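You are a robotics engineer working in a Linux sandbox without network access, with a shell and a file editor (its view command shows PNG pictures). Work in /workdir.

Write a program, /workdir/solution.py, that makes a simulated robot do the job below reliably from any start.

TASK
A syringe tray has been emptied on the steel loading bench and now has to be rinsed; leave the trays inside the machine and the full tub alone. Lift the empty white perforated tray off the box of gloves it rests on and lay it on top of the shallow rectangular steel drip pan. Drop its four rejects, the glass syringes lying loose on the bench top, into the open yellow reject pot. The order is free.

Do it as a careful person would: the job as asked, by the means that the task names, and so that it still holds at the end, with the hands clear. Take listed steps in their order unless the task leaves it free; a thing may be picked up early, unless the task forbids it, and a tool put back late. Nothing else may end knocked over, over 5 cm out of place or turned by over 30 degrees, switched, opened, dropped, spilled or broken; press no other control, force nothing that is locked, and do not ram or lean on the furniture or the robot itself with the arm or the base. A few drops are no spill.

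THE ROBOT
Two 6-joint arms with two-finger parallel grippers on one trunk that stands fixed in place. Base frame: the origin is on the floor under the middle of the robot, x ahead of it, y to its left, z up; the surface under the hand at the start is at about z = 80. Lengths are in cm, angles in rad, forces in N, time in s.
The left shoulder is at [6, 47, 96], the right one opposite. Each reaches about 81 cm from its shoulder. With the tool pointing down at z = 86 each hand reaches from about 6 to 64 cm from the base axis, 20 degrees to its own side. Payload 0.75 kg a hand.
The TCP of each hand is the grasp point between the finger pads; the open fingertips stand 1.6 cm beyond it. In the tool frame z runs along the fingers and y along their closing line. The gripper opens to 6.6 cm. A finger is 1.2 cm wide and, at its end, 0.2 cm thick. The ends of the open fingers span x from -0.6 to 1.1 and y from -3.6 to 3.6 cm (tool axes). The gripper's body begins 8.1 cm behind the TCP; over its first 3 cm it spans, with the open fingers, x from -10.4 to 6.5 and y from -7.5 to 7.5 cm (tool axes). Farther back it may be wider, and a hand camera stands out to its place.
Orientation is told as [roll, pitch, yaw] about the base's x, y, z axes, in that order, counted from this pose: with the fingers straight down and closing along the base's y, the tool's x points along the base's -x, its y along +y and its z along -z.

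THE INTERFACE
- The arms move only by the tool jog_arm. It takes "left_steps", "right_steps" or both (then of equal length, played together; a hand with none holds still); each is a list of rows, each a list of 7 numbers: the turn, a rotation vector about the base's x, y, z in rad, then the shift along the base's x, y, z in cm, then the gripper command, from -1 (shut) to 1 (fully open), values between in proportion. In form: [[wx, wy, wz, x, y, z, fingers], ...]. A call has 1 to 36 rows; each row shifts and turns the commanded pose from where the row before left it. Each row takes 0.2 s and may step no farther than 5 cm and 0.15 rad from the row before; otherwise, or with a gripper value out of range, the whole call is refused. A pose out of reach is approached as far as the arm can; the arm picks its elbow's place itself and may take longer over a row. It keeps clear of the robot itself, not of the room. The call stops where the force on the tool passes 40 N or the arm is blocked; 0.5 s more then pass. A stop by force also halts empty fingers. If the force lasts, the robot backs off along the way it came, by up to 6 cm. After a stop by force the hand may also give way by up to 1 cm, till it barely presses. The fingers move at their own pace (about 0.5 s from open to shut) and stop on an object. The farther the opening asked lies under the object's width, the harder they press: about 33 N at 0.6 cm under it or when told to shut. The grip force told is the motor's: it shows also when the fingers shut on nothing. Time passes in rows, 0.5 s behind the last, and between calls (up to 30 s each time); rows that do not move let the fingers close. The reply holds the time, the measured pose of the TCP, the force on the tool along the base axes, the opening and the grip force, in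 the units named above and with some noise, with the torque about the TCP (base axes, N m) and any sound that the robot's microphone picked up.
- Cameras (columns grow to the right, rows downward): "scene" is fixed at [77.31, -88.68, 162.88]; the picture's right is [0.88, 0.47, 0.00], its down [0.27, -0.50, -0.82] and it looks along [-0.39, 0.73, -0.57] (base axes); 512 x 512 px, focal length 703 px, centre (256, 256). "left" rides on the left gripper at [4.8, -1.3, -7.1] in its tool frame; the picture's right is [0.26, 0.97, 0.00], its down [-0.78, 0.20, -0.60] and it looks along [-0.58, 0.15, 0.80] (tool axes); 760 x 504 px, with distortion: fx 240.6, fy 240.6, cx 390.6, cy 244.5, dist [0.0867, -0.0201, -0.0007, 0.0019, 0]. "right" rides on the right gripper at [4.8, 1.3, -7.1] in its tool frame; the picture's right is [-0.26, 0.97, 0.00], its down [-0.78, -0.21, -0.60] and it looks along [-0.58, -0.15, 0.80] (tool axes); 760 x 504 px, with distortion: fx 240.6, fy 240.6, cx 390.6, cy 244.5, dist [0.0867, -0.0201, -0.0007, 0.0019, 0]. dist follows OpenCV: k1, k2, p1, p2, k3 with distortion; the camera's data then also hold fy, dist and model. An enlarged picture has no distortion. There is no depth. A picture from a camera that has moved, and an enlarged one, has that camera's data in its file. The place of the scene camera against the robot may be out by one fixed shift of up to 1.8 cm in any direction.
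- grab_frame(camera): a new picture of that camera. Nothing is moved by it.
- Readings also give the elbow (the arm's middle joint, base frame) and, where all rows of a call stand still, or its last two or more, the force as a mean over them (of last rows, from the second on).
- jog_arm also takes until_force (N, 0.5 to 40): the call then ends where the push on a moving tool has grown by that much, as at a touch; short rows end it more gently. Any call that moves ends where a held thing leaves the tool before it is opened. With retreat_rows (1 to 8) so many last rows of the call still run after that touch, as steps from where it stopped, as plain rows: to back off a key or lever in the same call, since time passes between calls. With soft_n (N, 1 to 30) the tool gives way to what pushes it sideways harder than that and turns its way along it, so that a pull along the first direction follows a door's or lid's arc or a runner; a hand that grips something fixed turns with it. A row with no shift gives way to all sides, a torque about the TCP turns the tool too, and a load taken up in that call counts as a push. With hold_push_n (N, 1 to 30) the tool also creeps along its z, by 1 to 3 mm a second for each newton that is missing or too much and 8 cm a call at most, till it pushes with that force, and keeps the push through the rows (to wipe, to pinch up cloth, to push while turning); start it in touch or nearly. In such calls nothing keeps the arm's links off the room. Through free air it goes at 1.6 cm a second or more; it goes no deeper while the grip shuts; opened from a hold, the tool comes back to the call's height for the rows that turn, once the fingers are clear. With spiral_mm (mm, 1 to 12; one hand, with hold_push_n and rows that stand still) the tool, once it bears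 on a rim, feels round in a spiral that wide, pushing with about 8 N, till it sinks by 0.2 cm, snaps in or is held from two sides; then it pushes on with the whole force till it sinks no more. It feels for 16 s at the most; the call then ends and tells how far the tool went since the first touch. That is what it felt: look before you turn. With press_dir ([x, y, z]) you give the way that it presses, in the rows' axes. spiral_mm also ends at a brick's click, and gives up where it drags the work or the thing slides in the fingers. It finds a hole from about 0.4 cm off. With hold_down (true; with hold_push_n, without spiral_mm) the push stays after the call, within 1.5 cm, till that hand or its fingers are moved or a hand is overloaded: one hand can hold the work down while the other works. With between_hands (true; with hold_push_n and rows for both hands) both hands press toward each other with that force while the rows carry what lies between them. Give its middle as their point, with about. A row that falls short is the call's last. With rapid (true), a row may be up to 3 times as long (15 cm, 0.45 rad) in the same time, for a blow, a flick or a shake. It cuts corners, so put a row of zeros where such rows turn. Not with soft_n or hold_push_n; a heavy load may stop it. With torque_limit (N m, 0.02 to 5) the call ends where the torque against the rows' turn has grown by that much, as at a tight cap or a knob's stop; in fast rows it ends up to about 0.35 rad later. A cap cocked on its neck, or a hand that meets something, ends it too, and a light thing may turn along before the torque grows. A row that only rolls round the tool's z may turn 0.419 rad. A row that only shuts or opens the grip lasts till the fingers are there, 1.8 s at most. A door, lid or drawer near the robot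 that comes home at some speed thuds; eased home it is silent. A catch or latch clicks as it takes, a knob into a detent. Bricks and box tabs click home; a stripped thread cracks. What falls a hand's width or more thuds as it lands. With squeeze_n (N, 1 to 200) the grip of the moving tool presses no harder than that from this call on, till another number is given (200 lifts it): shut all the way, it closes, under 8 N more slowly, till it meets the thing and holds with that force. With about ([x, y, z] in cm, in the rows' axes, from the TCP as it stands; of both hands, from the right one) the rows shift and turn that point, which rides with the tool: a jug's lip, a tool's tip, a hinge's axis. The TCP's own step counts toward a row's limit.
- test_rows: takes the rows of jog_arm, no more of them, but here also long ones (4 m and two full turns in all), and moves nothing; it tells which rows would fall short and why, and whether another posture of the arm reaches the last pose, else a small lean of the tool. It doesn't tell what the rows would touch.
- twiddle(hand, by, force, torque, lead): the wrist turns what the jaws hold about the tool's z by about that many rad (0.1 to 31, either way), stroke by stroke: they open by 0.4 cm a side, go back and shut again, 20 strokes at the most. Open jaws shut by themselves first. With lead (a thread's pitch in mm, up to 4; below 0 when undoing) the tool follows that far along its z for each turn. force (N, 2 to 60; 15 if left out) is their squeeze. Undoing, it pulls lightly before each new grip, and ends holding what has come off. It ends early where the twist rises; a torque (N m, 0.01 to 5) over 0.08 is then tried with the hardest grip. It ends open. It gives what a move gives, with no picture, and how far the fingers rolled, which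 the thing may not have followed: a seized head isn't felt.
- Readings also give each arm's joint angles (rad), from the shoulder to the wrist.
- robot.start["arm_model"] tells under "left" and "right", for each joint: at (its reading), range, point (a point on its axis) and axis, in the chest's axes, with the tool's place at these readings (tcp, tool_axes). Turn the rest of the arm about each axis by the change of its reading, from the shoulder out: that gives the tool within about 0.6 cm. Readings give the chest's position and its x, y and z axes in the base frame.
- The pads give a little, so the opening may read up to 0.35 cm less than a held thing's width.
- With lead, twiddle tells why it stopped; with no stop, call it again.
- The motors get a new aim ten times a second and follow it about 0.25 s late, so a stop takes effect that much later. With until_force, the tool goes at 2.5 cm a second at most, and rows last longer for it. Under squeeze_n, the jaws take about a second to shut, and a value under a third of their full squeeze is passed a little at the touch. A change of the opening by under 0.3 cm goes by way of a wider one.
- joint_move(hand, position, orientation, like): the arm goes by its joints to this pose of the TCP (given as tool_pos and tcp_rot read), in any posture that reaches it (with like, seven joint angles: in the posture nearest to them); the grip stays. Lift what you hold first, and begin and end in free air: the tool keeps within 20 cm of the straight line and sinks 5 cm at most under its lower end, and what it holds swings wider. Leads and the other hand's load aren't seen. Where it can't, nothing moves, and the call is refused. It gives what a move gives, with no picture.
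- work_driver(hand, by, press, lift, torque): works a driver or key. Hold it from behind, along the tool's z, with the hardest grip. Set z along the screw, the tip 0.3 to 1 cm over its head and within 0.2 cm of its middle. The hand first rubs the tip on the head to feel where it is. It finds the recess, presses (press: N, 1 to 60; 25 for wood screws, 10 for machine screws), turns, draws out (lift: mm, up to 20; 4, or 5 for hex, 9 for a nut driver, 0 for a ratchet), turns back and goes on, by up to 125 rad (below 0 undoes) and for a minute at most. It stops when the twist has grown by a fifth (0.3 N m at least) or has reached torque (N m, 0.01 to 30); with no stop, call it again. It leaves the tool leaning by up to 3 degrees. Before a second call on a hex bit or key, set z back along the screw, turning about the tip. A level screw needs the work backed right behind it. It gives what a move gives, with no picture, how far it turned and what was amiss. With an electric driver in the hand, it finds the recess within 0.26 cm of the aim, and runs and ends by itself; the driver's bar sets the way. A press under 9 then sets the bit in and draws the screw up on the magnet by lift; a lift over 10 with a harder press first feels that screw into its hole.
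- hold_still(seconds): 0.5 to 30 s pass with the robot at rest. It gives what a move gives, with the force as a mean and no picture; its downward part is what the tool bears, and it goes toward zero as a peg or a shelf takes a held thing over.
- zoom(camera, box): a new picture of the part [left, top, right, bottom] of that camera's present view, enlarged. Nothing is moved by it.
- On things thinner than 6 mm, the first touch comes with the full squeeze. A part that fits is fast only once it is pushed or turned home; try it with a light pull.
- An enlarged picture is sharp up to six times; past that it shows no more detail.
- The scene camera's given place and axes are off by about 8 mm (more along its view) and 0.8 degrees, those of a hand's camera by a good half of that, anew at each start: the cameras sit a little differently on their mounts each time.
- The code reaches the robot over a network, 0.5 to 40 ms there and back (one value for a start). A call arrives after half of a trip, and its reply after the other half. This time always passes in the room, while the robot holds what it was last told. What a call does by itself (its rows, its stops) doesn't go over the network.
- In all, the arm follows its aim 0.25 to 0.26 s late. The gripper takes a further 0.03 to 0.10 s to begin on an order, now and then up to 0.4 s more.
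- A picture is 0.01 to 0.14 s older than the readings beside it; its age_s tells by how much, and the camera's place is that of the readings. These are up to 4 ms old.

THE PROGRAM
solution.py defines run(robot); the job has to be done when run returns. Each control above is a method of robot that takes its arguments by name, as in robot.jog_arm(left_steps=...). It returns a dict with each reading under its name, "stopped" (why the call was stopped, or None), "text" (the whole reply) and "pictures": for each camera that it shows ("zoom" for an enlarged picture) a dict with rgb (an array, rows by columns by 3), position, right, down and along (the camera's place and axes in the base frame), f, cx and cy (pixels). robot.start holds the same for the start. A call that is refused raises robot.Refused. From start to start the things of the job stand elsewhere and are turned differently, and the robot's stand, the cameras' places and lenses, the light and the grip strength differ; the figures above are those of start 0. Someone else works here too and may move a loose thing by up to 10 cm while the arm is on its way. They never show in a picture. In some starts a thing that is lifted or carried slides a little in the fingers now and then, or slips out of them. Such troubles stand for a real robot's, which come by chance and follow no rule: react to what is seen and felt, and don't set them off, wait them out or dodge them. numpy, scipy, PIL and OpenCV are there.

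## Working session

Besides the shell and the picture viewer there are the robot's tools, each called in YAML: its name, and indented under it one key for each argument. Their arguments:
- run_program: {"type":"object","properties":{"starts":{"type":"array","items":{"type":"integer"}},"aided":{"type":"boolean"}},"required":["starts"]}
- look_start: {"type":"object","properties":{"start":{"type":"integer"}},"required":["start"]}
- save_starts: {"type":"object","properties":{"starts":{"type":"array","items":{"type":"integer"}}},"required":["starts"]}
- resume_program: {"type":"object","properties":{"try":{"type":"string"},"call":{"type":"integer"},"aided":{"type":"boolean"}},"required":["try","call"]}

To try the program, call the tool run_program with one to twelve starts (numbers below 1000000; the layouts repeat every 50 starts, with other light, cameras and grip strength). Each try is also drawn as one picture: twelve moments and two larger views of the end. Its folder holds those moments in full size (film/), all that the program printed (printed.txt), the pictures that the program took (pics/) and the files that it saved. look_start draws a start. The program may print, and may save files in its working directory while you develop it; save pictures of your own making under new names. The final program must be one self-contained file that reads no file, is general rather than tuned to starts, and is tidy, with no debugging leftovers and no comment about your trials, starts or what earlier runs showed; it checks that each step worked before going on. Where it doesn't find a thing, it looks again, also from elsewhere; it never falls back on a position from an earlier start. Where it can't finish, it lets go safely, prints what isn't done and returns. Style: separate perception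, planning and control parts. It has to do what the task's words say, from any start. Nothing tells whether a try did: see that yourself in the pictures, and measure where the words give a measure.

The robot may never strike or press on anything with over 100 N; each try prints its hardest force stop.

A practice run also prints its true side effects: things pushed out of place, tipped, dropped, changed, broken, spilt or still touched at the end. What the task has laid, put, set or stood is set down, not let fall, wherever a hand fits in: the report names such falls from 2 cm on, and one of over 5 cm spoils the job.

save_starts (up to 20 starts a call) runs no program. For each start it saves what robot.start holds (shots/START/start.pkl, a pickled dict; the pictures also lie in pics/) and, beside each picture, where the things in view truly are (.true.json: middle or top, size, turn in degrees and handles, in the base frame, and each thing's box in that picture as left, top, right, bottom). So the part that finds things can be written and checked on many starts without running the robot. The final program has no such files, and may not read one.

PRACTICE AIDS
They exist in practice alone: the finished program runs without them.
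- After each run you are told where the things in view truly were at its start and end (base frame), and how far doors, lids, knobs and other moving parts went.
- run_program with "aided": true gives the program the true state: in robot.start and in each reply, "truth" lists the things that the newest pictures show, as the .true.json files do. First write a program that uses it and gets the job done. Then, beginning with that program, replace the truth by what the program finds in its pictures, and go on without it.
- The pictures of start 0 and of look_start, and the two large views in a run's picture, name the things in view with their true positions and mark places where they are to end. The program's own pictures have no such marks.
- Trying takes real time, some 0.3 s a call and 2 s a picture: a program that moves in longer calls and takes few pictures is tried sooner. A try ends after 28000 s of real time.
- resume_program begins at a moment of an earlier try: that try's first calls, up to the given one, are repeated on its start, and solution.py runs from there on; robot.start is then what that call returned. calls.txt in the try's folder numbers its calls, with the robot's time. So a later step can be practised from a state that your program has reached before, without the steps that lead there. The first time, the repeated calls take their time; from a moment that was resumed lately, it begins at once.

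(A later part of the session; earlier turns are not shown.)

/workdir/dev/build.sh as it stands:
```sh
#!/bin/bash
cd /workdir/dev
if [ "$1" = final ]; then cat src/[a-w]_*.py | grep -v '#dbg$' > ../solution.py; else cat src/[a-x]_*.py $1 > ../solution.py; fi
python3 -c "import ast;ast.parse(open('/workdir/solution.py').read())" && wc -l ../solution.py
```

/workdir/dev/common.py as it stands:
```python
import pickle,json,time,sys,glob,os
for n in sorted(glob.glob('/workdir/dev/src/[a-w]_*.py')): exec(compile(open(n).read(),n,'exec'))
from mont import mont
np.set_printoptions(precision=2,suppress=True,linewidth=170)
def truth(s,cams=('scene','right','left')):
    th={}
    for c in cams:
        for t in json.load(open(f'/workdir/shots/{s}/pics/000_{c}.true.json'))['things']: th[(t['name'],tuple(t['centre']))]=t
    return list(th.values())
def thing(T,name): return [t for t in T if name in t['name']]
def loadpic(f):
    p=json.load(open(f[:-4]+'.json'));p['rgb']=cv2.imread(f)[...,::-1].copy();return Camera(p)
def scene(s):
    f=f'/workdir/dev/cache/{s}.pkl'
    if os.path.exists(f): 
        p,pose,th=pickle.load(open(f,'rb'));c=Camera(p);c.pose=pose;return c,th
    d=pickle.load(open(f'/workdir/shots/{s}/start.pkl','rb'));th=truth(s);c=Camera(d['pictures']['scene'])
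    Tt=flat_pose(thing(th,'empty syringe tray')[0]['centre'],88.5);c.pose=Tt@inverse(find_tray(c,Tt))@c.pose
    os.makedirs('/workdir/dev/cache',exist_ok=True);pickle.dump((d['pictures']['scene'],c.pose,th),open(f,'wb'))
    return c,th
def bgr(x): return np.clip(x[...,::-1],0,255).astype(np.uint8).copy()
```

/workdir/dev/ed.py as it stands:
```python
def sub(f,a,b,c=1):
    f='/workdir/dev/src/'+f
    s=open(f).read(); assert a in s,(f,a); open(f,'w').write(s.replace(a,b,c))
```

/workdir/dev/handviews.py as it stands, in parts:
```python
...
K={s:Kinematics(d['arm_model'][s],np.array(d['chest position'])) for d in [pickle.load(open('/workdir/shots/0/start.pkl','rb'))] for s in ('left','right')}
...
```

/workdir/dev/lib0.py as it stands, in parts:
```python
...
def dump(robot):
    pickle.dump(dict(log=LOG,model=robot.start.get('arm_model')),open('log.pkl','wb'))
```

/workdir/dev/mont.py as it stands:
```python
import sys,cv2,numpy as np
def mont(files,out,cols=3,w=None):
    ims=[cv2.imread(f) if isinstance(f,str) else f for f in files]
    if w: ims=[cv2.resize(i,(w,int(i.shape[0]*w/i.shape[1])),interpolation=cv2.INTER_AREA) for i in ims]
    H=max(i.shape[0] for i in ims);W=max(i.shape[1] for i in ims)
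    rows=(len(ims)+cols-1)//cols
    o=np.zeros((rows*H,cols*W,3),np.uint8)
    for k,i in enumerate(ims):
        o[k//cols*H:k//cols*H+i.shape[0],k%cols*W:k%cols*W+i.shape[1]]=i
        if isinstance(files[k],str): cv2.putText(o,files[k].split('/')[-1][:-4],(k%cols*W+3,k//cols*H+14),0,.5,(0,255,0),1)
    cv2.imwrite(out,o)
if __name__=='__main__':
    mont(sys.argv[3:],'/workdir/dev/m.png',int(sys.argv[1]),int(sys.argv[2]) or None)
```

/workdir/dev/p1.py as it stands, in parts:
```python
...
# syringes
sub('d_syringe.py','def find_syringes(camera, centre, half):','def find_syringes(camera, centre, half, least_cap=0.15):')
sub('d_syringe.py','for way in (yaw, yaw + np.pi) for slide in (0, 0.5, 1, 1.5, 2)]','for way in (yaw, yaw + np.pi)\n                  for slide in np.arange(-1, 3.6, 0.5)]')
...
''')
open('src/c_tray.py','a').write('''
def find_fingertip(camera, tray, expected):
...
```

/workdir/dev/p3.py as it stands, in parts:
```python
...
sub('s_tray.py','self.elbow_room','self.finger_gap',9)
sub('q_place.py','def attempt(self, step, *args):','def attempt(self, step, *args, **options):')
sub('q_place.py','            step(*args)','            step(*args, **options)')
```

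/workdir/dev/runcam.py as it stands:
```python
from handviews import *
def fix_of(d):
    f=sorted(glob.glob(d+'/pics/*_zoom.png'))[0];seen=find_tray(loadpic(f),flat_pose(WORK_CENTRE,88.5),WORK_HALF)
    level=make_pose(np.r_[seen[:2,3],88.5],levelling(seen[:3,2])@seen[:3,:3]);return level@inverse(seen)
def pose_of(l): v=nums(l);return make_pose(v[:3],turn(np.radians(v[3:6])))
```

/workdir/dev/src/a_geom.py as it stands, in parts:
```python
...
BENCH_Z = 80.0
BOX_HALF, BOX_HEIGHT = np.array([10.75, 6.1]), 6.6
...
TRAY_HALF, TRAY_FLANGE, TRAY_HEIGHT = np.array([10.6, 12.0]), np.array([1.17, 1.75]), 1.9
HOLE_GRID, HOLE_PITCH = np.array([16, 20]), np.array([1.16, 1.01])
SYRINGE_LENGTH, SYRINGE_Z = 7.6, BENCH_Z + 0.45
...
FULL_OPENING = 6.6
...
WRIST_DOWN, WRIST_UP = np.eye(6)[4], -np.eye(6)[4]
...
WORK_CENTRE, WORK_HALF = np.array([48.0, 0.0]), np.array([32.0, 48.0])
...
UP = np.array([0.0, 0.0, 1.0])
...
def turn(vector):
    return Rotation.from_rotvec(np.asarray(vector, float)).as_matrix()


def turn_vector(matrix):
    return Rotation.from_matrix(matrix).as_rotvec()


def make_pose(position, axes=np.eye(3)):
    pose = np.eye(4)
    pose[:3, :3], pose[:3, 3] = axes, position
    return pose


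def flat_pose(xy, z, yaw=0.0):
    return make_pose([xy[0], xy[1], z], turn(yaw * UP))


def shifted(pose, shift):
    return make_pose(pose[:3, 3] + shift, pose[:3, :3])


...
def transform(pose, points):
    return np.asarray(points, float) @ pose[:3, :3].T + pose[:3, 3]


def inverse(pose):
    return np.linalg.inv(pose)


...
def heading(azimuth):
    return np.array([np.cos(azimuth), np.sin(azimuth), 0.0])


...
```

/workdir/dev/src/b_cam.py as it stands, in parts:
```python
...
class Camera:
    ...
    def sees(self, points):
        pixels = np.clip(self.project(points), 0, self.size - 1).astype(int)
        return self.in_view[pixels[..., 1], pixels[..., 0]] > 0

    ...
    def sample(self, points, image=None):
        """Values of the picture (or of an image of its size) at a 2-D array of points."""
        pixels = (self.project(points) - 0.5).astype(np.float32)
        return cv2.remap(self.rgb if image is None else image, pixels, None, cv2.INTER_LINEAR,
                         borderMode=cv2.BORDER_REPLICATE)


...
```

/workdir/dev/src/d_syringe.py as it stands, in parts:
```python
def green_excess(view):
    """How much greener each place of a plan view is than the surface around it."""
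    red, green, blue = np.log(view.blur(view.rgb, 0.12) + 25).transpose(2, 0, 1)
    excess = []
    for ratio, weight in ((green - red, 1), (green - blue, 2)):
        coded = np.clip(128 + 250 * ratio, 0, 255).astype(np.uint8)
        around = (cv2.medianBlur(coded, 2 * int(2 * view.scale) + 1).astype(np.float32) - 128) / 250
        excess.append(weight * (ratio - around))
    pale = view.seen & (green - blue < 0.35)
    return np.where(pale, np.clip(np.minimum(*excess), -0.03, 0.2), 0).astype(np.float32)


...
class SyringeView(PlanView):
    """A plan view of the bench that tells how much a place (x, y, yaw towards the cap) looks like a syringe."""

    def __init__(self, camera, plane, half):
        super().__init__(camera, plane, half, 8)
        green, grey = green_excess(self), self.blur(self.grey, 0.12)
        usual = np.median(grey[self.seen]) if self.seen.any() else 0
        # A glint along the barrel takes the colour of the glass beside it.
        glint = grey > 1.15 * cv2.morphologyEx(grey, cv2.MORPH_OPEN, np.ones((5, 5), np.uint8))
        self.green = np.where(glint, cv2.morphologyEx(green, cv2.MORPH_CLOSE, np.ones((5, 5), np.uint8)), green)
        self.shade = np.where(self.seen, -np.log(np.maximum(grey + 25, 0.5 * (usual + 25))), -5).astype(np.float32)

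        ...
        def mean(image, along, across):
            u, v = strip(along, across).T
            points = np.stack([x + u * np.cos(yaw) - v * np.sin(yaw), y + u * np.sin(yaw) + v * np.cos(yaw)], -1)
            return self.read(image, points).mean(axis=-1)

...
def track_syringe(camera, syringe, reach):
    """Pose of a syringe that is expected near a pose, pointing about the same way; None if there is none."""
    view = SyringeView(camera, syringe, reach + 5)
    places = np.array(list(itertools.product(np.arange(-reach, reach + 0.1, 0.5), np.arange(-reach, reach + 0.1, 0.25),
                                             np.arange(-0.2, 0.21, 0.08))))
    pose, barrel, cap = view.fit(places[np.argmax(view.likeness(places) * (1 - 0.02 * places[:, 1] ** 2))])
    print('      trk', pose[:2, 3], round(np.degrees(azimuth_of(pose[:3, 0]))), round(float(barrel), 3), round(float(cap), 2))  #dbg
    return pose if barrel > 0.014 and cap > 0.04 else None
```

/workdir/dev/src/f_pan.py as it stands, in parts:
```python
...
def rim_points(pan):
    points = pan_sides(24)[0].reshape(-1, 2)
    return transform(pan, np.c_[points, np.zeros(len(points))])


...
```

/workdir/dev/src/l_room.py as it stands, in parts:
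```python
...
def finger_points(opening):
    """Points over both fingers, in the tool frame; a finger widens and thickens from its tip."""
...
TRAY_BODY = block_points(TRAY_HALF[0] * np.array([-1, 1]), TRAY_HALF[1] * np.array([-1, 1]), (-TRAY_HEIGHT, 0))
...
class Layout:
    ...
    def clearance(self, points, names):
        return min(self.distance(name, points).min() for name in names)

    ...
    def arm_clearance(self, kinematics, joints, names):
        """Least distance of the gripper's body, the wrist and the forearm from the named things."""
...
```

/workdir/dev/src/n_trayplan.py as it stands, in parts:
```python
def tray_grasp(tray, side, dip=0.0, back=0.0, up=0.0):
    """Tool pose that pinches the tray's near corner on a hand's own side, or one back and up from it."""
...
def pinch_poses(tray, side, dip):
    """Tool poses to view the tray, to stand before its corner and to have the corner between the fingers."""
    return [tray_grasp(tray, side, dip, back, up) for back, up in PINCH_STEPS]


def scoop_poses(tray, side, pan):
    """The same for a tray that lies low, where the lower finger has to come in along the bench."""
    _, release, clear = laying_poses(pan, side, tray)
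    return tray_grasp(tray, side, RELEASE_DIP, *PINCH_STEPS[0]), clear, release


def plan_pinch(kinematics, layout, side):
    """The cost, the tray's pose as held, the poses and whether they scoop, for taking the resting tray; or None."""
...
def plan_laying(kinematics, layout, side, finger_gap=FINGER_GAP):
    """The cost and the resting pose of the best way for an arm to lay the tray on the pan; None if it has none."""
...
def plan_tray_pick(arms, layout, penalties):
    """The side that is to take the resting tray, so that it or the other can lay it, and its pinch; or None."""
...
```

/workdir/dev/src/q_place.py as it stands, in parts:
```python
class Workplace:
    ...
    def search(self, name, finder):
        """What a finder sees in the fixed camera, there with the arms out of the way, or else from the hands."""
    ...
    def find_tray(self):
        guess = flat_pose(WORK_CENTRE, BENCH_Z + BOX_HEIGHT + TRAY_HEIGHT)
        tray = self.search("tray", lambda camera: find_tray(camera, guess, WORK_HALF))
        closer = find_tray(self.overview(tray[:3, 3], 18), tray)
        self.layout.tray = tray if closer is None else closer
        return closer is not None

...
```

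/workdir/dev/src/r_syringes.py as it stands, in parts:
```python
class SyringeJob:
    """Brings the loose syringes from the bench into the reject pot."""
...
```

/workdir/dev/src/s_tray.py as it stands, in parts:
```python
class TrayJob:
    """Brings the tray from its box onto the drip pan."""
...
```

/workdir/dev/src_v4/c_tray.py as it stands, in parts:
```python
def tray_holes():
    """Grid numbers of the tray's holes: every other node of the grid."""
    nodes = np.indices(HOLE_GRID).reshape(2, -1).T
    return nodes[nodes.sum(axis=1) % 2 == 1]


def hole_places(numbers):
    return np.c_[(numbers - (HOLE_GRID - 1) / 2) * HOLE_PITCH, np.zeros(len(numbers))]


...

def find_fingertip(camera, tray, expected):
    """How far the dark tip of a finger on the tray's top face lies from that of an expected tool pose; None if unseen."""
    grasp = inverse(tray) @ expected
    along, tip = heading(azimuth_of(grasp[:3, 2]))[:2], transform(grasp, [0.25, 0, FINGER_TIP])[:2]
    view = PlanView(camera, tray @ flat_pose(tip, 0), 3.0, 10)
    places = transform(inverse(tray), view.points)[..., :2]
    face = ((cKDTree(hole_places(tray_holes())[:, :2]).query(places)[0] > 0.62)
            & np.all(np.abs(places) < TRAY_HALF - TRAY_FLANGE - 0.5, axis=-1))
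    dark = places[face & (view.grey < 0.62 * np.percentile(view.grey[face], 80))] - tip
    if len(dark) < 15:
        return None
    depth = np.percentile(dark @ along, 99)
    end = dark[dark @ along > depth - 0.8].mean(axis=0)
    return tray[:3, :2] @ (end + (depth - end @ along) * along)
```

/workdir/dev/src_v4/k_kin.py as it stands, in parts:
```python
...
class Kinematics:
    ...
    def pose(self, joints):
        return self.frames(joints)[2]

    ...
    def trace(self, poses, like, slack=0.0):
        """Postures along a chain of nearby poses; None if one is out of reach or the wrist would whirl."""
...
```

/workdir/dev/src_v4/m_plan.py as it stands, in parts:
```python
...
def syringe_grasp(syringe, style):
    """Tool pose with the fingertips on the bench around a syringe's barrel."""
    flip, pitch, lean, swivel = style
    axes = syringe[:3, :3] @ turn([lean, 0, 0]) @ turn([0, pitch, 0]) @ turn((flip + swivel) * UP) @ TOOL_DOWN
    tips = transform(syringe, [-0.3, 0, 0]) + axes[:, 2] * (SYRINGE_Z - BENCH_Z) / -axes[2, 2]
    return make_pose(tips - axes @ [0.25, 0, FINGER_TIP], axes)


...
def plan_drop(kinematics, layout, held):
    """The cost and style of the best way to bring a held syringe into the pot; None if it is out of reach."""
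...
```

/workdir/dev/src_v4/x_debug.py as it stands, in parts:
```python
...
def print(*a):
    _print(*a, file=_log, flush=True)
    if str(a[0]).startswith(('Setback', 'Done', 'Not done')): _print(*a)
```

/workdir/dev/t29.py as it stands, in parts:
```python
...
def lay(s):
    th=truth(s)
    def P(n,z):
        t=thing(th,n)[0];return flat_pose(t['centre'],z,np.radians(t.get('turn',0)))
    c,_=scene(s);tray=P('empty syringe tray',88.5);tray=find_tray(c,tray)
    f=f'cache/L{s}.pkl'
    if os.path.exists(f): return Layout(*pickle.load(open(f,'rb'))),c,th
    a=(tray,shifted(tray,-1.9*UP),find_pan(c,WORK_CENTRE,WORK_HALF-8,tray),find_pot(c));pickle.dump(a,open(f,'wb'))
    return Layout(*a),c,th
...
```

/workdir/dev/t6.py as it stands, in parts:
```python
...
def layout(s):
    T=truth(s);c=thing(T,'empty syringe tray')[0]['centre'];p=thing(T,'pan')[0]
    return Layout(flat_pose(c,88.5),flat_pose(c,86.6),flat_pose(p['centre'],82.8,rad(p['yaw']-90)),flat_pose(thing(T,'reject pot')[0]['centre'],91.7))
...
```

View /workdir/dev/m.png

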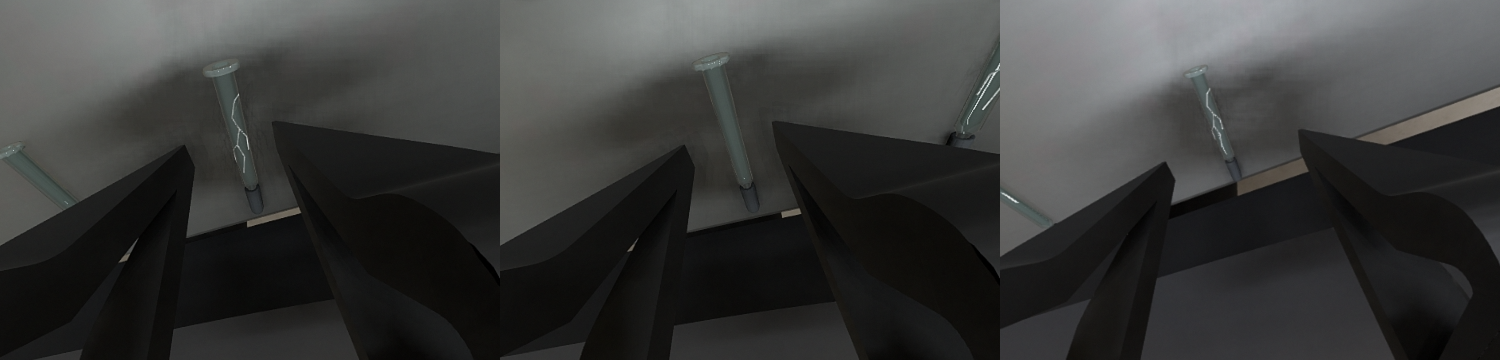

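```bash
cd /workdir/dev; cat t24.py; cat syrviews.py | head -30; python3 -c "
import cv2,numpy as np
im=cv2.imread('/workdir/runs/021_start2014/pics/145_right.png')[...,::-1].astype(float)
for n,(x,y) in dict(barrel=(378,180),left=(345,180),right=(410,170),cap=(402,258)).items(): print(n,im[y-4:y+5,x-3:x+4].mean((0,1)).round(1))"
```

```text
from common import *
from multiprocessing import Pool
S=pickle.load(open('S.pkl','rb'))
old={'print':lambda *a:None}
for n in sorted(glob.glob('/workdir/dev/src_v3/[a-w]_*.py')): exec(compile(open(n).read(),n,'exec'),old)
import common
def one(s):
    name,f,E,stage=s;c=loadpic(f);log=[];common.print=lambda *a:log.append(a)
    T=track_syringe(c,E,4 if stage==1 else 1.5)
    O=min(old['find_syringes'](c,E[:3,3],8,0.04),key=lambda p:length(p[:3,3]-E[:3,3]),default=None)
    v=PlanView(c,T if T is not None else E,(7,4),16);im=bgr(v.rgb);cv2.rectangle(im,(51,56),(173,72),(0,0,255) if T is not None else (255,0,0),1)
    cv2.putText(im,name.replace('_start','/'),(2,10),0,.4,(255,255,0),1)
    return T,O,log[0][3:],im
R=Pool(2).map(one,S);ims=[]
for s,(T,O,ev,im) in zip(S,R):
    bad=T is None or O is None or length(T[:3,3]-O[:3,3])>.3 or ev[0]<.02
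    if bad: print(s[0],s[3],None if T is None else (inverse(s[2])@T)[:2,3],None if O is None else (inverse(s[2])@O)[:2,3],ev);ims.append(im)
print(np.percentile([r[2] for r in R],[0,2,10,50,100],axis=0).T.round(3).tolist())
mont(ims[:42],'m.png',6)
from handviews import *
out=[]
for d in sorted(sum([glob.glob(f'/workdir/runs/{a}_start*') for a in sys.argv[1:]],[])):
    if not os.path.exists(d+'/log.txt'): continue
    L=open(d+'/log.txt').read().split('\n');P=pics_of(d);used=set();style=None;stage=0;fresh=False
    for l in L:
        m=re.match(r'   ([lr]) t=.*q=\[(.*?)\]',l)
        if m: side,q,fresh={'l':'left','r':'right'}[m.group(1)],nums(m.group(2)),True
        if l.startswith('   take'): style=np.radians(nums(l)[2:6]);stage=0;fresh=False
        if style is not None and fresh and (' syr ' in l or ' trk ' in l or 'not where it was' in l):
            fresh=False
            f,T=match(P,side,q,used);used.add(f);stage+=1
            S=backed(T,-(6 if stage==1 else 2))@inverse(syringe_grasp(flat_pose([0,0],SYRINGE_Z),style))@flat_pose([0,0],SYRINGE_Z)
            out.append((d.split('/')[-1]+':'+os.path.basename(f)[:5],f,flat_pose(S[:2,3],SYRINGE_Z,azimuth_of(S[:3,0])),stage))
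            if stage==2: style=None
        if 'Setback' in l: style=None
print(len(out));pickle.dump(out,open('S.pkl','wb'))
barrel [71.7 81.7 78. ]
left [51.9 52.  48. ]
right [52.7 53.  50.1]
cap [44.4 47.3 49.6]
```

```bash
cd /workdir/dev; cp -r src src_v5; cat > /tmp/e.py <<'E'
from ed import sub
sub('d_syringe.py','''def green_excess(view):
    """How much greener each place of a plan view is than the surface around it."""''','''def green_excess(view, bluish):
    """How much greener each place of a plan view is than the surface around it; it may be so much bluish."""''')
sub('d_syringe.py','''    for ratio, weight in ((green - red, 1), (green - blue, 2)):''','''    for ratio in (green - red, green - blue):''')
sub('d_syringe.py','''excess.append(weight * (ratio - around))''','''excess.append(ratio - around)''')
sub('d_syringe.py','''np.clip(np.minimum(*excess), -0.03, 0.2)''','''np.clip(np.minimum(excess[0], 2 * (excess[1] + bluish)), -0.03, 0.2)''')
sub('d_syringe.py','''    def __init__(self, camera, plane, half):
        super().__init__(camera, plane, half, 8)
        green, grey = green_excess(self), self''','''    def __init__(self, camera, plane, half, bluish=0.0):
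        super().__init__(camera, plane, half, 8)
        green, grey = green_excess(self, bluish), self''')
sub('d_syringe.py','''SyringeView(camera, syringe, reach + 5)''','''SyringeView(camera, syringe, reach + 5, 0.03)''')
E
PYTHONPATH=. python3 /tmp/e.py; python3 syrviews.py 018 019 020 021; sed -i "s#src_v3/#src_v5/#; s#O=min(old.*#O=old['track_syringe'](c,E,4 if stage==1 else 1.5)#" t24.py; time python3 t24.py
```

```text
349
020_start2011:015_l 1 [ 1.61 -1.56] [1.27 3.52] (0.075, 0.38)
021_start2014:132_r 2 [1.24 0.02] None (0.051, 0.29)
021_start2014:145_r 2 [ 0.2 -0.3] None (0.059, 0.23)
021_start2017:099_r 1 [ 0.9  -1.51] None (0.055, 0.42)
[[0.051, 0.063, 0.067, 0.076, 0.102], [0.05, 0.219, 0.33, 0.46, 0.71]]
real	1m17.501s
user	2m23.234s
sys	0m6.456s
```

```bash
cd /workdir/dev; python3 - <<'E'
from ed import sub
sub('d_syringe.py','return pose if barrel > 0.014 and cap > 0.04 else None','return pose if barrel > 0.025 and cap > 0.03 else None')
import glob,re,numpy as np
V=[]
for f in glob.glob('/workdir/runs/01[89]*/log.txt')+glob.glob('/workdir/runs/02*/log.txt'):
    for l in open(f):
        if l.startswith('      syr '): V.append([float(x) for x in l.split()[-2:]])
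V=np.array(V);print(len(V),np.percentile(V,[0,1,5,50,100],axis=0).T)
E
cat > t35.py <<'E'
from runcam import *
import common
common.print=lambda *a:None
for d,n in (('021_start2010','035'),('021_start38','063'),('021_start2011','083'),('021_start2013','074'),('021_start2013','056')):
    d='/workdir/runs/'+d;c=loadpic(f'{d}/pics/{n}_scene.png');c.pose=fix_of(d)@c.pose
    for lean in ([0,0,0],[.35,0,0],[-.35,0,0],[0,.35,0],[0,-.35,0]):
        t=time.time();T=find_tray(c,make_pose([48,0,88.5],turn(lean)),WORK_HALF);print(d[-5:],lean,None if T is None else (T[:3,3],np.degrees(turn_vector(T[:3,:3]))),round(time.time()-t,1))
E
python3 t35.py
```

```text
447 [[0.023  0.034  0.037  0.045  0.06  ]
 [0.29   0.3184 0.37   0.44   0.66  ]]
t2010 [0, 0, 0] None 0.5
t2010 [0.35, 0, 0] (array([48.86, 11.24, 85.77]), array([19.66, -0.3 , -1.66])) 0.5
t2010 [-0.35, 0, 0] None 0.6
t2010 [0, 0.35, 0] None 0.9
t2010 [0, -0.35, 0] None 0.5
art38 [0, 0, 0] (array([49.46, 10.51, 85.46]), array([17.7 , -0.29, -1.65])) 0.5
art38 [0.35, 0, 0] (array([49.46, 10.51, 85.46]), array([17.7 , -0.29, -1.65])) 0.5
art38 [-0.35, 0, 0] (array([49.46, 10.51, 85.46]), array([17.7 , -0.29, -1.65])) 0.6
art38 [0, 0.35, 0] (array([49.46, 10.51, 85.46]), array([17.7 , -0.29, -1.65])) 0.4
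art38 [0, -0.35, 0] (array([49.46, 10.51, 85.46]), array([17.7 , -0.29, -1.65])) 0.6
t2011 [0, 0, 0] (array([49.93,  0.7 , 84.55]), array([-1.91,  0.77,  6.36])) 0.5
t2011 [0.35, 0, 0] (array([ 49.59,  35.58, 114.27]), array([ 24.57,   3.21, -19.47])) 0.5
t2011 [-0.35, 0, 0] (array([49.93,  0.7 , 84.55]), array([-1.91,  0.78,  6.36])) 0.4
t2011 [0, 0.35, 0] (array([49.93,  0.7 , 84.55]), array([-1.91,  0.78,  6.36])) 0.4
t2011 [0, -0.35, 0] None 0.6
t2013 [0, 0, 0] None 0.6
t2013 [0.35, 0, 0] None 0.5
t2013 [-0.35, 0, 0] None 0.3
t2013 [0, 0.35, 0] None 0.6
t2013 [0, -0.35, 0] None 0.8
t2013 [0, 0, 0] None 0.6
t2013 [0.35, 0, 0] None 0.6
t2013 [-0.35, 0, 0] None 0.3
t2013 [0, 0.35, 0] None 0.5
t2013 [0, -0.35, 0] None 0.5
```

```bash
cd /workdir/dev; python3 mont.py 2 640 ../runs/021_start2010/pics/038_right.png ../runs/021_start2010/pics/051_right.png
```

```text
(no output)
```

View /workdir/dev/m.png

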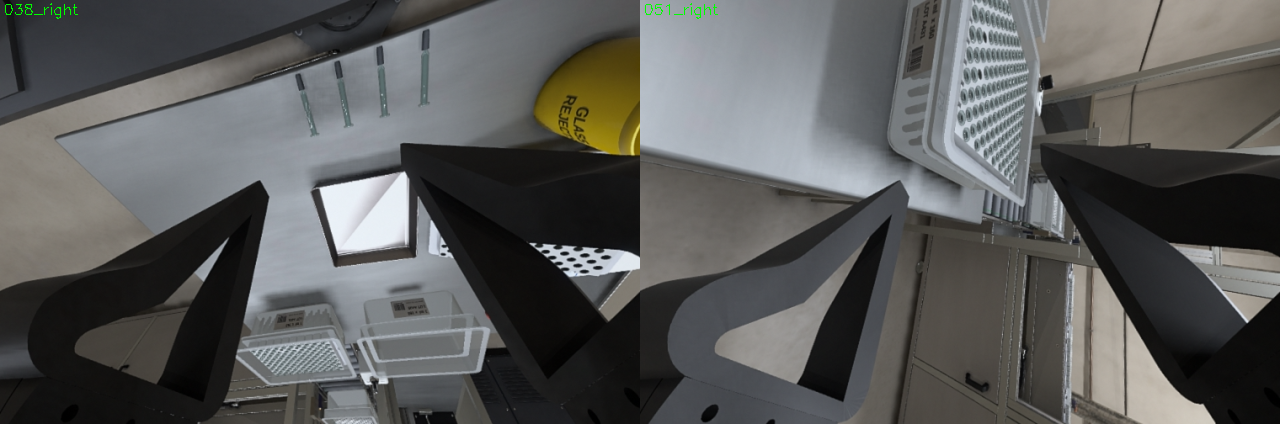

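```bash
cd /workdir/dev; cat > t36.py <<'E'
from runcam import *
import common
common.print=lambda *a:None
def fill(camera,tray):
    holes=transform(tray,hole_places(tray_holes()));holes=holes[camera.sees(holes)]
    a,b=[np.median(np.log(camera.sample(p[None])[0]+25),axis=0) for p in (holes,holes+tray[:3,0]*HOLE_PITCH[0])]
    d=a-b;return np.array([d[1]-d[0],d[1]-d[2],d[1]])
d='/workdir/runs/021_start2010'
for n in ('038','051'):
    c=loadpic(f'{d}/pics/{n}_right.png');T=find_tray(c,flat_pose([82,-36],87));print('full',fill(c,T))
E=[]
for s in range(40):
    c,th=scene(s);T=find_tray(c,flat_pose(thing(th,'empty syringe tray')[0]['centre'],88.5));E.append(fill(c,T))
    y=thing(th,'empty syringe tray')[0]['centre'];T=find_tray(c,flat_pose([y[0]+29,y[1]-63],86.5),16)
    if T is not None: print(s,'full',T[:3,3],fill(c,T))
print(np.percentile(E,[0,50,100],axis=0))
E
python3 t36.py
```

```text
full [ 0.04 -0.   -0.48]
full [ 0.04  0.02 -0.6 ]
3 full [ 88.   -32.97  88.59] [ 0.03  0.02 -0.79]
9 full [ 83.03 -38.01  88.56] [ 0.15  0.   -0.98]
27 full [ 87.98 -33.02  88.6 ] [ 0.07  0.06 -1.26]
[[-0.06 -0.17 -2.4 ]
 [ 0.03  0.04 -1.3 ]
 [ 0.07  0.19 -0.74]]
```

```bash
cd /workdir/dev; cat > /tmp/e.py <<'E'
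from ed import sub
sub('c_tray.py','''def find_fingertip(''','''def find_resting_tray(camera):
    """Pose of the tray that lies or leans on the stretch of bench that is worked on; those in the tubs do not count."""
    middle = np.r_[WORK_CENTRE, BENCH_Z + BOX_HEIGHT]
    for lean in ([0, 0, 0], [0.35, 0, 0], [-0.35, 0, 0], [0, 0.35, 0], [0, -0.35, 0]):
        tray = find_tray(camera, make_pose(middle + TRAY_HEIGHT * UP, turn(lean)), WORK_HALF)
        if tray is not None and np.all(np.abs(tray[:3, 3] - middle) < np.r_[WORK_HALF - [8, 0], 9]):
            return tray
    return None


def find_fingertip(''')
sub('q_place.py','''        guess = flat_pose(WORK_CENTRE, BENCH_Z + BOX_HEIGHT + TRAY_HEIGHT)
        tray = self.search("tray", lambda camera: find_tray(camera, guess, WORK_HALF))
''','''        """Finds the resting tray, and tells whether the fixed camera has it in view."""
        tray = self.search("tray", find_resting_tray)
''')
E
PYTHONPATH=. python3 /tmp/e.py; cat > t37.py <<'E'
from common import *
import common
common.print=lambda *a:None
from handviews import K
from t29 import lay
L,c,th=lay(38)
for name,tray in (('lean38',make_pose([48.5,12.6,85.5],turn(np.radians([17.7,0,-1.6])))),('pan11',flat_pose([50.2,.8],84.7,.11))):
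    if name=='pan11': L,c,th=lay(11)
    L.tray=tray
    for side in K:
        for t in (tray,tray@flat_pose([0,0],0,np.pi)):
          for poses in [pinch_poses(t,side,d) for d in np.radians([0,12,22,35])]+[scoop_poses(t,side,L.pan)]:
            chain=K[side].trace([*poses,tray_grasp(shifted(t,15*UP),side)],WRIST_UP,.02)
            if chain is None: continue
            fingers=np.vstack([transform(p,finger_points(FULL_OPENING)) for p in poses])
            print(name,side,{n:round(float(min(L.arm_clearance(K[side],j,[n]) for j in chain)),1) for n in ('pot','pan','box','bench')},{n:round(float(L.clearance(fingers,[n])),1) for n in ('pot','pan','box','bench')})
E
python3 t37.py
```

```text
lean38 left {'pot': 0.0, 'pan': 27.5, 'box': 2.6, 'bench': 1.8} {'pot': 0.0, 'pan': 20.0, 'box': -0.4, 'bench': 2.8}
lean38 left {'pot': 0.0, 'pan': 27.0, 'box': 4.4, 'bench': 3.8} {'pot': 0.0, 'pan': 19.4, 'box': 0.1, 'bench': 3.6}
lean38 right {'pot': 13.0, 'pan': -0.6, 'box': 20.7, 'bench': -10.0} {'pot': 13.0, 'pan': 3.3, 'box': 15.2, 'bench': -7.4}
lean38 right {'pot': 13.2, 'pan': -1.3, 'box': 21.4, 'bench': -7.9} {'pot': 13.3, 'pan': 3.1, 'box': 15.8, 'bench': -6.0}
lean38 right {'pot': 13.2, 'pan': -1.2, 'box': 21.3, 'bench': -6.4} {'pot': 13.4, 'pan': 3.1, 'box': 16.2, 'bench': -4.9}
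lean38 right {'pot': 13.2, 'pan': -1.3, 'box': 20.4, 'bench': -4.2} {'pot': 13.8, 'pan': 3.3, 'box': 15.6, 'bench': -3.8}
lean38 right {'pot': 12.3, 'pan': -1.3, 'box': 18.9, 'bench': -3.7} {'pot': 13.1, 'pan': 3.6, 'box': 15.1, 'bench': -2.3}
pan11 left {'pot': -4.2, 'pan': 11.6, 'box': 5.1, 'bench': -3.8} {'pot': 0.0, 'pan': 3.6, 'box': 11.7, 'bench': -2.0}
pan11 left {'pot': -4.2, 'pan': 11.7, 'box': 4.8, 'bench': -1.9} {'pot': 0.0, 'pan': 4.2, 'box': 11.8, 'bench': -0.6}
pan11 left {'pot': -4.2, 'pan': 11.7, 'box': 4.6, 'bench': -0.2} {'pot': 0.0, 'pan': 4.3, 'box': 11.9, 'bench': -0.1}
pan11 left {'pot': -2.4, 'pan': 11.3, 'box': 4.6, 'bench': 2.3} {'pot': 0.0, 'pan': 3.6, 'box': 11.9, 'bench': -0.0}
pan11 left {'pot': -4.2, 'pan': 10.8, 'box': 4.0, 'bench': 0.9} {'pot': 0.0, 'pan': 4.0, 'box': 11.7, 'bench': 0.3}
pan11 right {'pot': 29.7, 'pan': 0.5, 'box': 35.6, 'bench': -3.8} {'pot': 27.9, 'pan': -0.5, 'box': 29.9, 'bench': -2.0}
pan11 right {'pot': 29.2, 'pan': 1.0, 'box': 35.0, 'bench': -1.9} {'pot': 27.5, 'pan': -1.4, 'box': 29.3, 'bench': -0.6}
pan11 right {'pot': 28.6, 'pan': 1.4, 'box': 34.3, 'bench': -0.2} {'pot': 27.3, 'pan': -1.3, 'box': 28.9, 'bench': -0.1}
pan11 right {'pot': 27.6, 'pan': 2.4, 'box': 33.2, 'bench': 2.3} {'pot': 27.0, 'pan': -1.3, 'box': 28.4, 'bench': -0.0}
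pan11 right {'pot': 27.4, 'pan': 0.9, 'box': 32.9, 'bench': 0.9} {'pot': 26.6, 'pan': -1.3, 'box': 27.8, 'bench': 0.3}
```

```bash
cd /workdir/dev; sed -i 's/find_pan(c,WORK_CENTRE,WORK_HALF-8,tray)/find_pan(c.behind(tray_balls(tray)),WORK_CENTRE,WORK_HALF-8)/' t29.py; cat > t38.py <<'E'
from common import *
import common
common.print=lambda *a:None
from handviews import K
from t29 import lay
from multiprocessing import Pool
def one(s):
    L0,c,th=lay(s);rng=np.random.default_rng(s);out=[]
    if L0.pot is None: L0.pot=flat_pose(thing(th,'reject pot')[0]['centre'],91.7)
    if L0.pan is None: t=thing(th,'drip pan')[0];L0.pan=flat_pose(t['centre'],82.8,np.radians(t.get('turn',0)+90))
    for what in ('tray','pan','pot')*2:
        for _ in range(50):
            L=copy.copy(L0);d=heading(rng.uniform(0,7))*rng.uniform(5,10)
            setattr(L,what,shifted(getattr(L,what),d))
            if what=='tray': L.box=shifted(L.box,d)
            rim=rim_points(L.pan);out_=transform(L.tray,TRAY_BODY)
            if L.clearance(rim,['pot','box'])>1.5 and L.clearance(out_,['pot'])>1.5 and L.pot[0,3]>L0.tray[0,3]-27 and rim[:,0].max()<L0.tray[0,3]+17: break
        p=plan_tray_pick(K,L,{'left':0,'right':0})
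        S=flat_pose([26,-10],SYRINGE_Z,np.pi);held=inverse(syringe_grasp(S,(np.pi,0,0,0)))@S
        dr=any(plan_drop(K[side],L,held) for side in K)
        out.append((s,what,p is not None,dr,[plan_pinch(K[a],L,a) is not None for a in K] if p is None else 0,[plan_laying(K[a],L,a) is not None for a in K] if p is None else 0,L))
    return out
if __name__=='__main__':
    R=sum(Pool(2).map(one,range(40)),[]);pickle.dump(R,open('MC.pkl','wb'))
    for r in R:
        if not(r[2] and r[3]): print(*r[:6],r[6].tray[:2,3].round(),r[6].pan[:2,3].round(),r[6].pot[:2,3].round())
    print(len(R),list(K))
E
time python3 t38.py
```

```text
11 pot False True [False, False] [True, True] [57. 28.] [48. -8.] [37. 32.]
240 ['left', 'right']
real	3m33.376s
user	6m55.791s
sys	0m1.396s
```

```bash
cd /workdir/dev; cat > e8.py <<'E'

MODES = {1273: 'pan', 1773: 'tray', 11104: 't_box2', 5456: 'pan', 6909: 'pan', 7283: 'nopan'}
def run(robot, _run=run):
    mode = MODES[min(MODES, key=lambda k: abs(k - abs(robot.start["pictures"]["scene"]["position"][0]) * 100))]
    print('Setback MODE', mode)
    state = dict(fired=False)
    SyringeJob.run = lambda self: None
    pick, approach, track = TrayJob.pick, TrayJob.approach, TrayJob.track
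    def p2(self):
        pick(self)
        if mode in ('pan', 'nopan') and not state['fired']:
            state['fired'] = True
            self.layout.pan = shifted(self.layout.pan, [-4, -6, 0])
            if mode == 'nopan':
                f = find_pan
                globals()['find_pan'] = lambda camera, *a: f(camera, *a) if camera.dist.any() else None
    def a2(self, arm, *poses):
        if mode == 'tray' and not state['fired']:
            state['fired'] = True
            self.layout.tray = shifted(self.layout.tray, [-3, -7, 0]); poses = [shifted(p, [-3, -7, 0]) for p in poses]
        approach(self, arm, *poses)
    def t2(self):
        if mode == 't_box2' and not state['fired']:
            state['fired'] = True; arm = self.holder; d = -arm.pose[:3, 2] * 7
            robot.jog_arm(**{arm.side + '_steps': [[0, 0, 0, 0, 0, 0, 1]] + [[0, 0, 0, *map(float, d), 1]] + [[0] * 6 + [1]] * 2}, rapid=True)
            arm.readings.update(robot.jog_arm(**{arm.side + '_steps': [[0] * 6 + [-1]] * 4}))
        return track(self)
    TrayJob.pick, TrayJob.approach, TrayJob.track = p2, a2, t2
    _run(robot)
E
./build.sh e8.py
```

```text
1709 ../solution.py
```

run_program:
  starts: [2005,38,2009,2010,2011,2013]

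```text
start 2005: the program ran to its end; ended at 129 s after 87 calls; force stops 0; side effects: none; picture: runs/022_start2005/film.png
truly, at the start (base frame, cm): empty syringe tray middle [52.0, 18.0, 87.5], turned -90.0 degrees; steel drip pan middle [52.6, -18.7, 81.4], turned -174.0 degrees; sound sample syringe middle [25.9, -8.0, 80.5], turned -90.0 degrees; reject pot middle [29.0, 7.8, 85.9], turned 5.0 degrees; sound sample syringe middle [25.9, -13.0, 80.5], turned -90.0 degrees; sound sample syringe middle [25.9, -18.0, 80.5], turned -90.0 degrees; cracked sample syringe middle [25.9, -23.0, 80.5], turned -90.0 degrees; sponge middle [51.0, 45.0, 81.6]; tip cap middle [22.5, -23.0, 80.4], turned -90.0 degrees; tip cap middle [22.5, -18.0, 80.4], turned -90.0 degrees; tip cap middle [22.5, -13.0, 80.4], turned -90.0 degrees; magnifying glass middle [51.5, 64.5, 80.9], turned -85.0 degrees; tip cap middle [22.5, -8.0, 80.4], turned -90.0 degrees; box of nitrile gloves middle [52.0, 18.0, 83.3], turned 0.0 degrees; batch card middle [63.0, 67.0, 80.0], turned -86.0 degrees; tare button middle [69.4, 34.2, 81.9], slid to -0.0 (shut 0.0, open 0.2)
truly, at the end (base frame, cm): empty syringe tray middle [51.7, -19.9, 83.7], turned -74.0 degrees; steel drip pan middle [52.6, -18.7, 81.4], turned -174.0 degrees; sound sample syringe middle [25.9, -8.0, 80.5], turned -90.0 degrees; reject pot middle [29.0, 7.8, 85.9], turned 5.0 degrees; sound sample syringe middle [25.9, -13.0, 80.5], turned -90.0 degrees; sound sample syringe middle [25.9, -18.0, 80.5], turned -90.0 degrees; cracked sample syringe middle [25.9, -23.0, 80.5], turned -90.0 degrees; magnifying glass middle [51.5, 64.5, 80.9], turned -85.0 degrees; sponge middle [51.0, 45.0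, 81.6]
truly, parts that move: tare button slides from 0 (shut) to 2 (open) mm: -0 at the start, -0 to -0 on the way, -0 at the end; left bench drawer slides from 0 (shut) to 340 (open) mm: 0 at the start, 0 to 0 on the way, 0 at the end; right bench drawer slides from 0 (shut) to 340 (open) mm: 0 at the start, 0 to 0 on the way, 0 at the end
Setback MODE pan
Setback: things have been moved
Not done: only 0 of the 4 syringes are known to be in the pot.

start 38: the program ran to its end; ended at 142 s after 89 calls; force stops 0; side effects: none; picture: runs/022_start38/film.png
truly, at the start (base frame, cm): empty syringe tray middle [52.0, 28.0, 87.5], turned -90.0 degrees; steel drip pan middle [48.3, -10.2, 81.4], turned 128.0 degrees; sound sample syringe middle [25.9, 2.0, 80.5], turned -90.0 degrees; reject pot middle [31.1, 22.7, 85.9], turned -169.0 degrees; sound sample syringe middle [25.9, -3.0, 80.5], turned -90.0 degrees; sound sample syringe middle [25.9, -8.0, 80.5], turned -90.0 degrees; cracked sample syringe middle [25.9, -13.0, 80.5], turned -90.0 degrees; tip cap middle [22.5, -8.0, 80.4], turned -90.0 degrees; tip cap middle [22.5, -13.0, 80.4], turned -90.0 degrees; tip cap middle [22.5, -3.0, 80.4], turned -90.0 degrees; tip cap middle [22.5, 2.0, 80.4], turned -90.0 degrees; box of nitrile gloves middle [52.0, 28.0, 83.3], turned 0.0 degrees; right bench drawer middle [37.8, -14.8, 67.3], slid to 0.0 (shut 0.0, open 34.0)
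truly, at the end (base frame, cm): empty syringe tray middle [44.1, -17.0, 83.7], turned -73.0 degrees; steel drip pan middle [48.3, -10.2, 81.4], turned 128.0 degrees; sound sample syringe middle [25.9, 2.0, 80.5], turned -90.0 degrees; reject pot middle [31.1, 22.7, 85.9], turned -169.0 degrees; sound sample syringe middle [25.9, -3.0, 80.5], turned -90.0 degrees; sound sample syringe middle [25.9, -8.0, 80.5], turned -90.0 degrees; cracked sample syringe middle [25.9, -13.0, 80.5], turned -90.0 degrees; sponge middle [51.0, 55.0, 81.6]; magnifying glass middle [51.5, 74.5, 80.9], turned -85.0 degrees; batch card middle [63.0, 77.0, 80.0], turned -86.0 degrees; tare button middle [69.4, 44.2, 81.9], slid to -0.0 (shut 0.0, open 0.2); box of nitrile gloves middle [52.0, 28.0, 83.3], turned 0.0 degrees; ink pad middle [78.5, 74.0, 80.8], turned -90.0 degrees
truly, parts that move: right bench drawer slides from 0 (shut) to 340 (open) mm: 0 at the start, 0 to 0 on the way, 0 at the end; tare button slides from 0 (shut) to 2 (open) mm: -0 at the start, -0 to -0 on the way, -0 at the end
Setback MODE nopan
Setback: the pan is nowhere to be seen
Not done: only 0 of the 4 syringes are known to be in the pot.

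start 2009: the program ran to its end; ended at 119 s after 73 calls; force stops 0; side effects: none; picture: runs/022_start2009/film.png
truly, at the start (base frame, cm): empty syringe tray middle [52.0, 23.0, 87.5], turned -90.0 degrees; steel drip pan middle [50.0, -11.9, 81.4], turned -28.0 degrees; sound sample syringe middle [25.9, -3.0, 80.5], turned -90.0 degrees; reject pot middle [28.8, 20.9, 85.9], turned 123.0 degrees; sound sample syringe middle [25.9, -8.0, 80.5], turned -90.0 degrees; sound sample syringe middle [25.9, -13.0, 80.5], turned -90.0 degrees; cracked sample syringe middle [25.9, -18.0, 80.5], turned -90.0 degrees; tip cap middle [22.5, -18.0, 80.4], turned -90.0 degrees; tip cap middle [22.5, -13.0, 80.4], turned -90.0 degrees; tip cap middle [22.5, -8.0, 80.4], turned -90.0 degrees; magnifying glass middle [51.5, 69.5, 80.9], turned -85.0 degrees; tip cap middle [22.5, -3.0, 80.4], turned -90.0 degrees; sponge middle [51.0, 50.0, 81.6]; batch card middle [63.0, 72.0, 80.0], turned -86.0 degrees; left bench drawer middle [37.8, 69.0, 67.3], slid to 0.0 (shut 0.0, open 34.0); wiping cloth middle [57.8, 91.8, 80.1]
truly, at the end (base frame, cm): empty syringe tray middle [50.0, -11.3, 83.7], turned -82.0 degrees; steel drip pan middle [50.0, -11.9, 81.4], turned -28.0 degrees; sound sample syringe middle [25.9, -3.0, 80.5], turned -90.0 degrees; reject pot middle [28.8, 20.9, 85.9], turned 123.0 degrees; sound sample syringe middle [25.9, -8.0, 80.5], turned -90.0 degrees; sound sample syringe middle [25.9, -13.0, 80.5], turned -90.0 degrees; cracked sample syringe middle [25.9, -18.0, 80.5], turned -90.0 degrees; sponge middle [51.0, 50.0, 81.6]
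truly, parts that move: left bench drawer slides from 0 (shut) to 340 (open) mm: 0 at the start, 0 to 0 on the way, 0 at the end; tare button slides from 0 (shut) to 2 (open) mm: -0 at the start, -0 to -0 on the way, -0 at the end; right bench drawer slides from 0 (shut) to 340 (open) mm: 0 at the start, 0 to 0 on the way, 0 at the end
Setback MODE tray
Setback: things have been moved
Not done: only 0 of the 4 syringes are known to be in the pot.

start 2010: the program ran to its end; ended at 76 s after 56 calls; force stops 0; side effects: tray bench was dropped, not set down; picture: runs/022_start2010/film.png
truly, at the start (base frame, cm): empty syringe tray middle [52.0, 28.0, 87.5], turned -90.0 degrees; steel drip pan middle [46.7, -7.9, 81.4], turned 178.0 degrees; sound sample syringe middle [25.9, 2.0, 80.5], turned -90.0 degrees; reject pot middle [32.8, 20.2, 85.9], turned 21.0 degrees; sound sample syringe middle [25.9, -3.0, 80.5], turned -90.0 degrees; sound sample syringe middle [25.9, -8.0, 80.5], turned -90.0 degrees; cracked sample syringe middle [25.9, -13.0, 80.5], turned -90.0 degrees; tip cap middle [22.5, -13.0, 80.4], turned -90.0 degrees; tip cap middle [22.5, -8.0, 80.4], turned -90.0 degrees; tip cap middle [22.5, -3.0, 80.4], turned -90.0 degrees; tip cap middle [22.5, 2.0, 80.4], turned -90.0 degrees; magnifying glass middle [51.5, 74.5, 80.9], turned -85.0 degrees; sponge middle [51.0, 55.0, 81.6]; batch card middle [63.0, 77.0, 80.0], turned -86.0 degrees; right bench drawer middle [37.8, -14.8, 67.3], slid to 0.0 (shut 0.0, open 34.0)
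truly, at the end (base frame, cm): empty syringe tray middle [48.4, 13.5, 84.7], turned -92.0 degrees; steel drip pan middle [46.7, -7.9, 81.4], turned 178.0 degrees; sound sample syringe middle [25.9, 2.0, 80.5], turned -90.0 degrees; reject pot middle [32.5, 20.2, 85.9], turned 21.0 degrees; sound sample syringe middle [25.9, -3.0, 80.5], turned -90.0 degrees; sound sample syringe middle [25.9, -8.0, 80.5], turned -90.0 degrees; cracked sample syringe middle [25.9, -13.0, 80.5], turned -90.0 degrees; glass syringe middle [75.5, -42.6, 85.4], turned -90.0 degrees; sponge middle [51.0, 55.0, 81.6]; glass syringe middle [75.5, -40.6, 85.4], turned -90.0 degrees; glass syringe middle [76.6, -41.6, 85.4], turned -90.0 degrees; glass syringe middle [75.5, -38.6, 85.4], turned -90.0 degrees; glass syringe middle [76.6, -39.6, 85.4], turned -90.0 degrees
truly, parts that move: right bench drawer slides from 0 (shut) to 340 (open) mm: 0 at the start, 0 to 0 on the way, 0 at the end; tare button slides from 0 (shut) to 2 (open) mm: -0 at the start, -0 to -0 on the way, -0 at the end
Setback MODE t_box2
Setback: the tray is not between the fingers
Setback: the arms cannot get at both the tray and the pan
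Setback: the arms cannot get at both the tray and the pan
Setback: the arms cannot get at both the tray and the pan
Setback: the arms cannot get at both the tray and the pan
Setback: the arms cannot get at both the tray and the pan
Setback: the arms cannot get at both the tray and the pan
Not done: only 0 of the 4 syringes are known to be in the pot.
Not done: the tray does not lie on the drip pan.

start 2011: the program ran to its end; ended at 123 s after 79 calls; force stops 0; side effects: none; picture: runs/022_start2011/film.png
truly, at the start (base frame, cm): empty syringe tray middle [57.0, 28.0, 87.5], turned -90.0 degrees; steel drip pan middle [47.8, -7.9, 81.4], turned 73.0 degrees; sound sample syringe middle [30.9, 2.0, 80.5], turned -90.0 degrees; reject pot middle [32.3, 23.7, 85.9], turned 80.0 degrees; sound sample syringe middle [30.9, -3.0, 80.5], turned -90.0 degrees; sound sample syringe middle [30.9, -8.0, 80.5], turned -90.0 degrees; cracked sample syringe middle [30.9, -13.0, 80.5], turned -90.0 degrees; tip cap middle [27.5, -8.0, 80.4], turned -90.0 degrees; tip cap middle [27.5, -3.0, 80.4], turned -90.0 degrees; tip cap middle [27.5, -13.0, 80.4], turned -90.0 degrees; tip cap middle [27.5, 2.0, 80.4], turned -90.0 degrees; magnifying glass middle [56.5, 74.5, 80.9], turned -85.0 degrees; sponge middle [56.0, 55.0, 81.6]; left bench drawer middle [42.9, 74.0, 67.3], slid to 0.0 (shut 0.0, open 34.0)
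truly, at the end (base frame, cm): empty syringe tray middle [47.6, -7.9, 83.7], turned -74.0 degrees; steel drip pan middle [47.8, -7.9, 81.4], turned 73.0 degrees; sound sample syringe middle [30.9, 2.0, 80.5], turned -90.0 degrees; reject pot middle [32.3, 23.7, 85.9], turned 80.0 degrees; sound sample syringe middle [30.9, -3.0, 80.5], turned -90.0 degrees; sound sample syringe middle [30.9, -8.0, 80.5], turned -90.0 degrees; cracked sample syringe middle [30.9, -13.0, 80.5], turned -90.0 degrees; sponge middle [56.0, 55.0, 81.6]
truly, parts that move: left bench drawer slides from 0 (shut) to 340 (open) mm: 0 at the start, 0 to 0 on the way, 0 at the end; tare button slides from 0 (shut) to 2 (open) mm: -0 at the start, -0 to -0 on the way, -0 at the end; right bench drawer slides from 0 (shut) to 340 (open) mm: 0 at the start, 0 to 0 on the way, 0 at the end
Setback MODE pan
Setback: things have been moved
Not done: only 0 of the 4 syringes are known to be in the pot.

start 2013: the program ran to its end; ended at 108 s after 71 calls; force stops 0; side effects: none; picture: runs/022_start2013/film.png
truly, at the start (base frame, cm): empty syringe tray middle [52.0, 28.0, 87.5], turned -90.0 degrees; steel drip pan middle [54.2, 5.5, 81.4], turned 151.0 degrees; sound sample syringe middle [25.9, 2.0, 80.5], turned -90.0 degrees; reject pot middle [28.3, 18.8, 85.9], turned 147.0 degrees; sound sample syringe middle [25.9, -3.0, 80.5], turned -90.0 degrees; sound sample syringe middle [25.9, -8.0, 80.5], turned -90.0 degrees; cracked sample syringe middle [25.9, -13.0, 80.5], turned -90.0 degrees; tip cap middle [22.5, -8.0, 80.4], turned -90.0 degrees; tip cap middle [22.5, -3.0, 80.4], turned -90.0 degrees; tip cap middle [22.5, -13.0, 80.4], turned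 -90.0 degrees; tip cap middle [22.5, 2.0, 80.4], turned -90.0 degrees; box of nitrile gloves middle [52.0, 28.0, 83.3], turned 0.0 degrees
truly, at the end (base frame, cm): empty syringe tray middle [54.5, 5.5, 83.7], turned -89.0 degrees; steel drip pan middle [54.2, 5.5, 81.4], turned 151.0 degrees; sound sample syringe middle [25.9, 2.0, 80.5], turned -90.0 degrees; reject pot middle [28.3, 18.8, 85.9], turned 147.0 degrees; sound sample syringe middle [25.9, -3.0, 80.5], turned -90.0 degrees; sound sample syringe middle [25.9, -8.0, 80.5], turned -90.0 degrees; cracked sample syringe middle [25.9, -13.0, 80.5], turned -90.0 degrees; sponge middle [51.0, 55.0, 81.6]
truly, parts that move: tare button slides from 0 (shut) to 2 (open) mm: -0 at the start, -0 to -0 on the way, -0 at the end
Setback MODE pan
Setback: things have been moved
Not done: only 0 of the 4 syringes are known to be in the pot.
```

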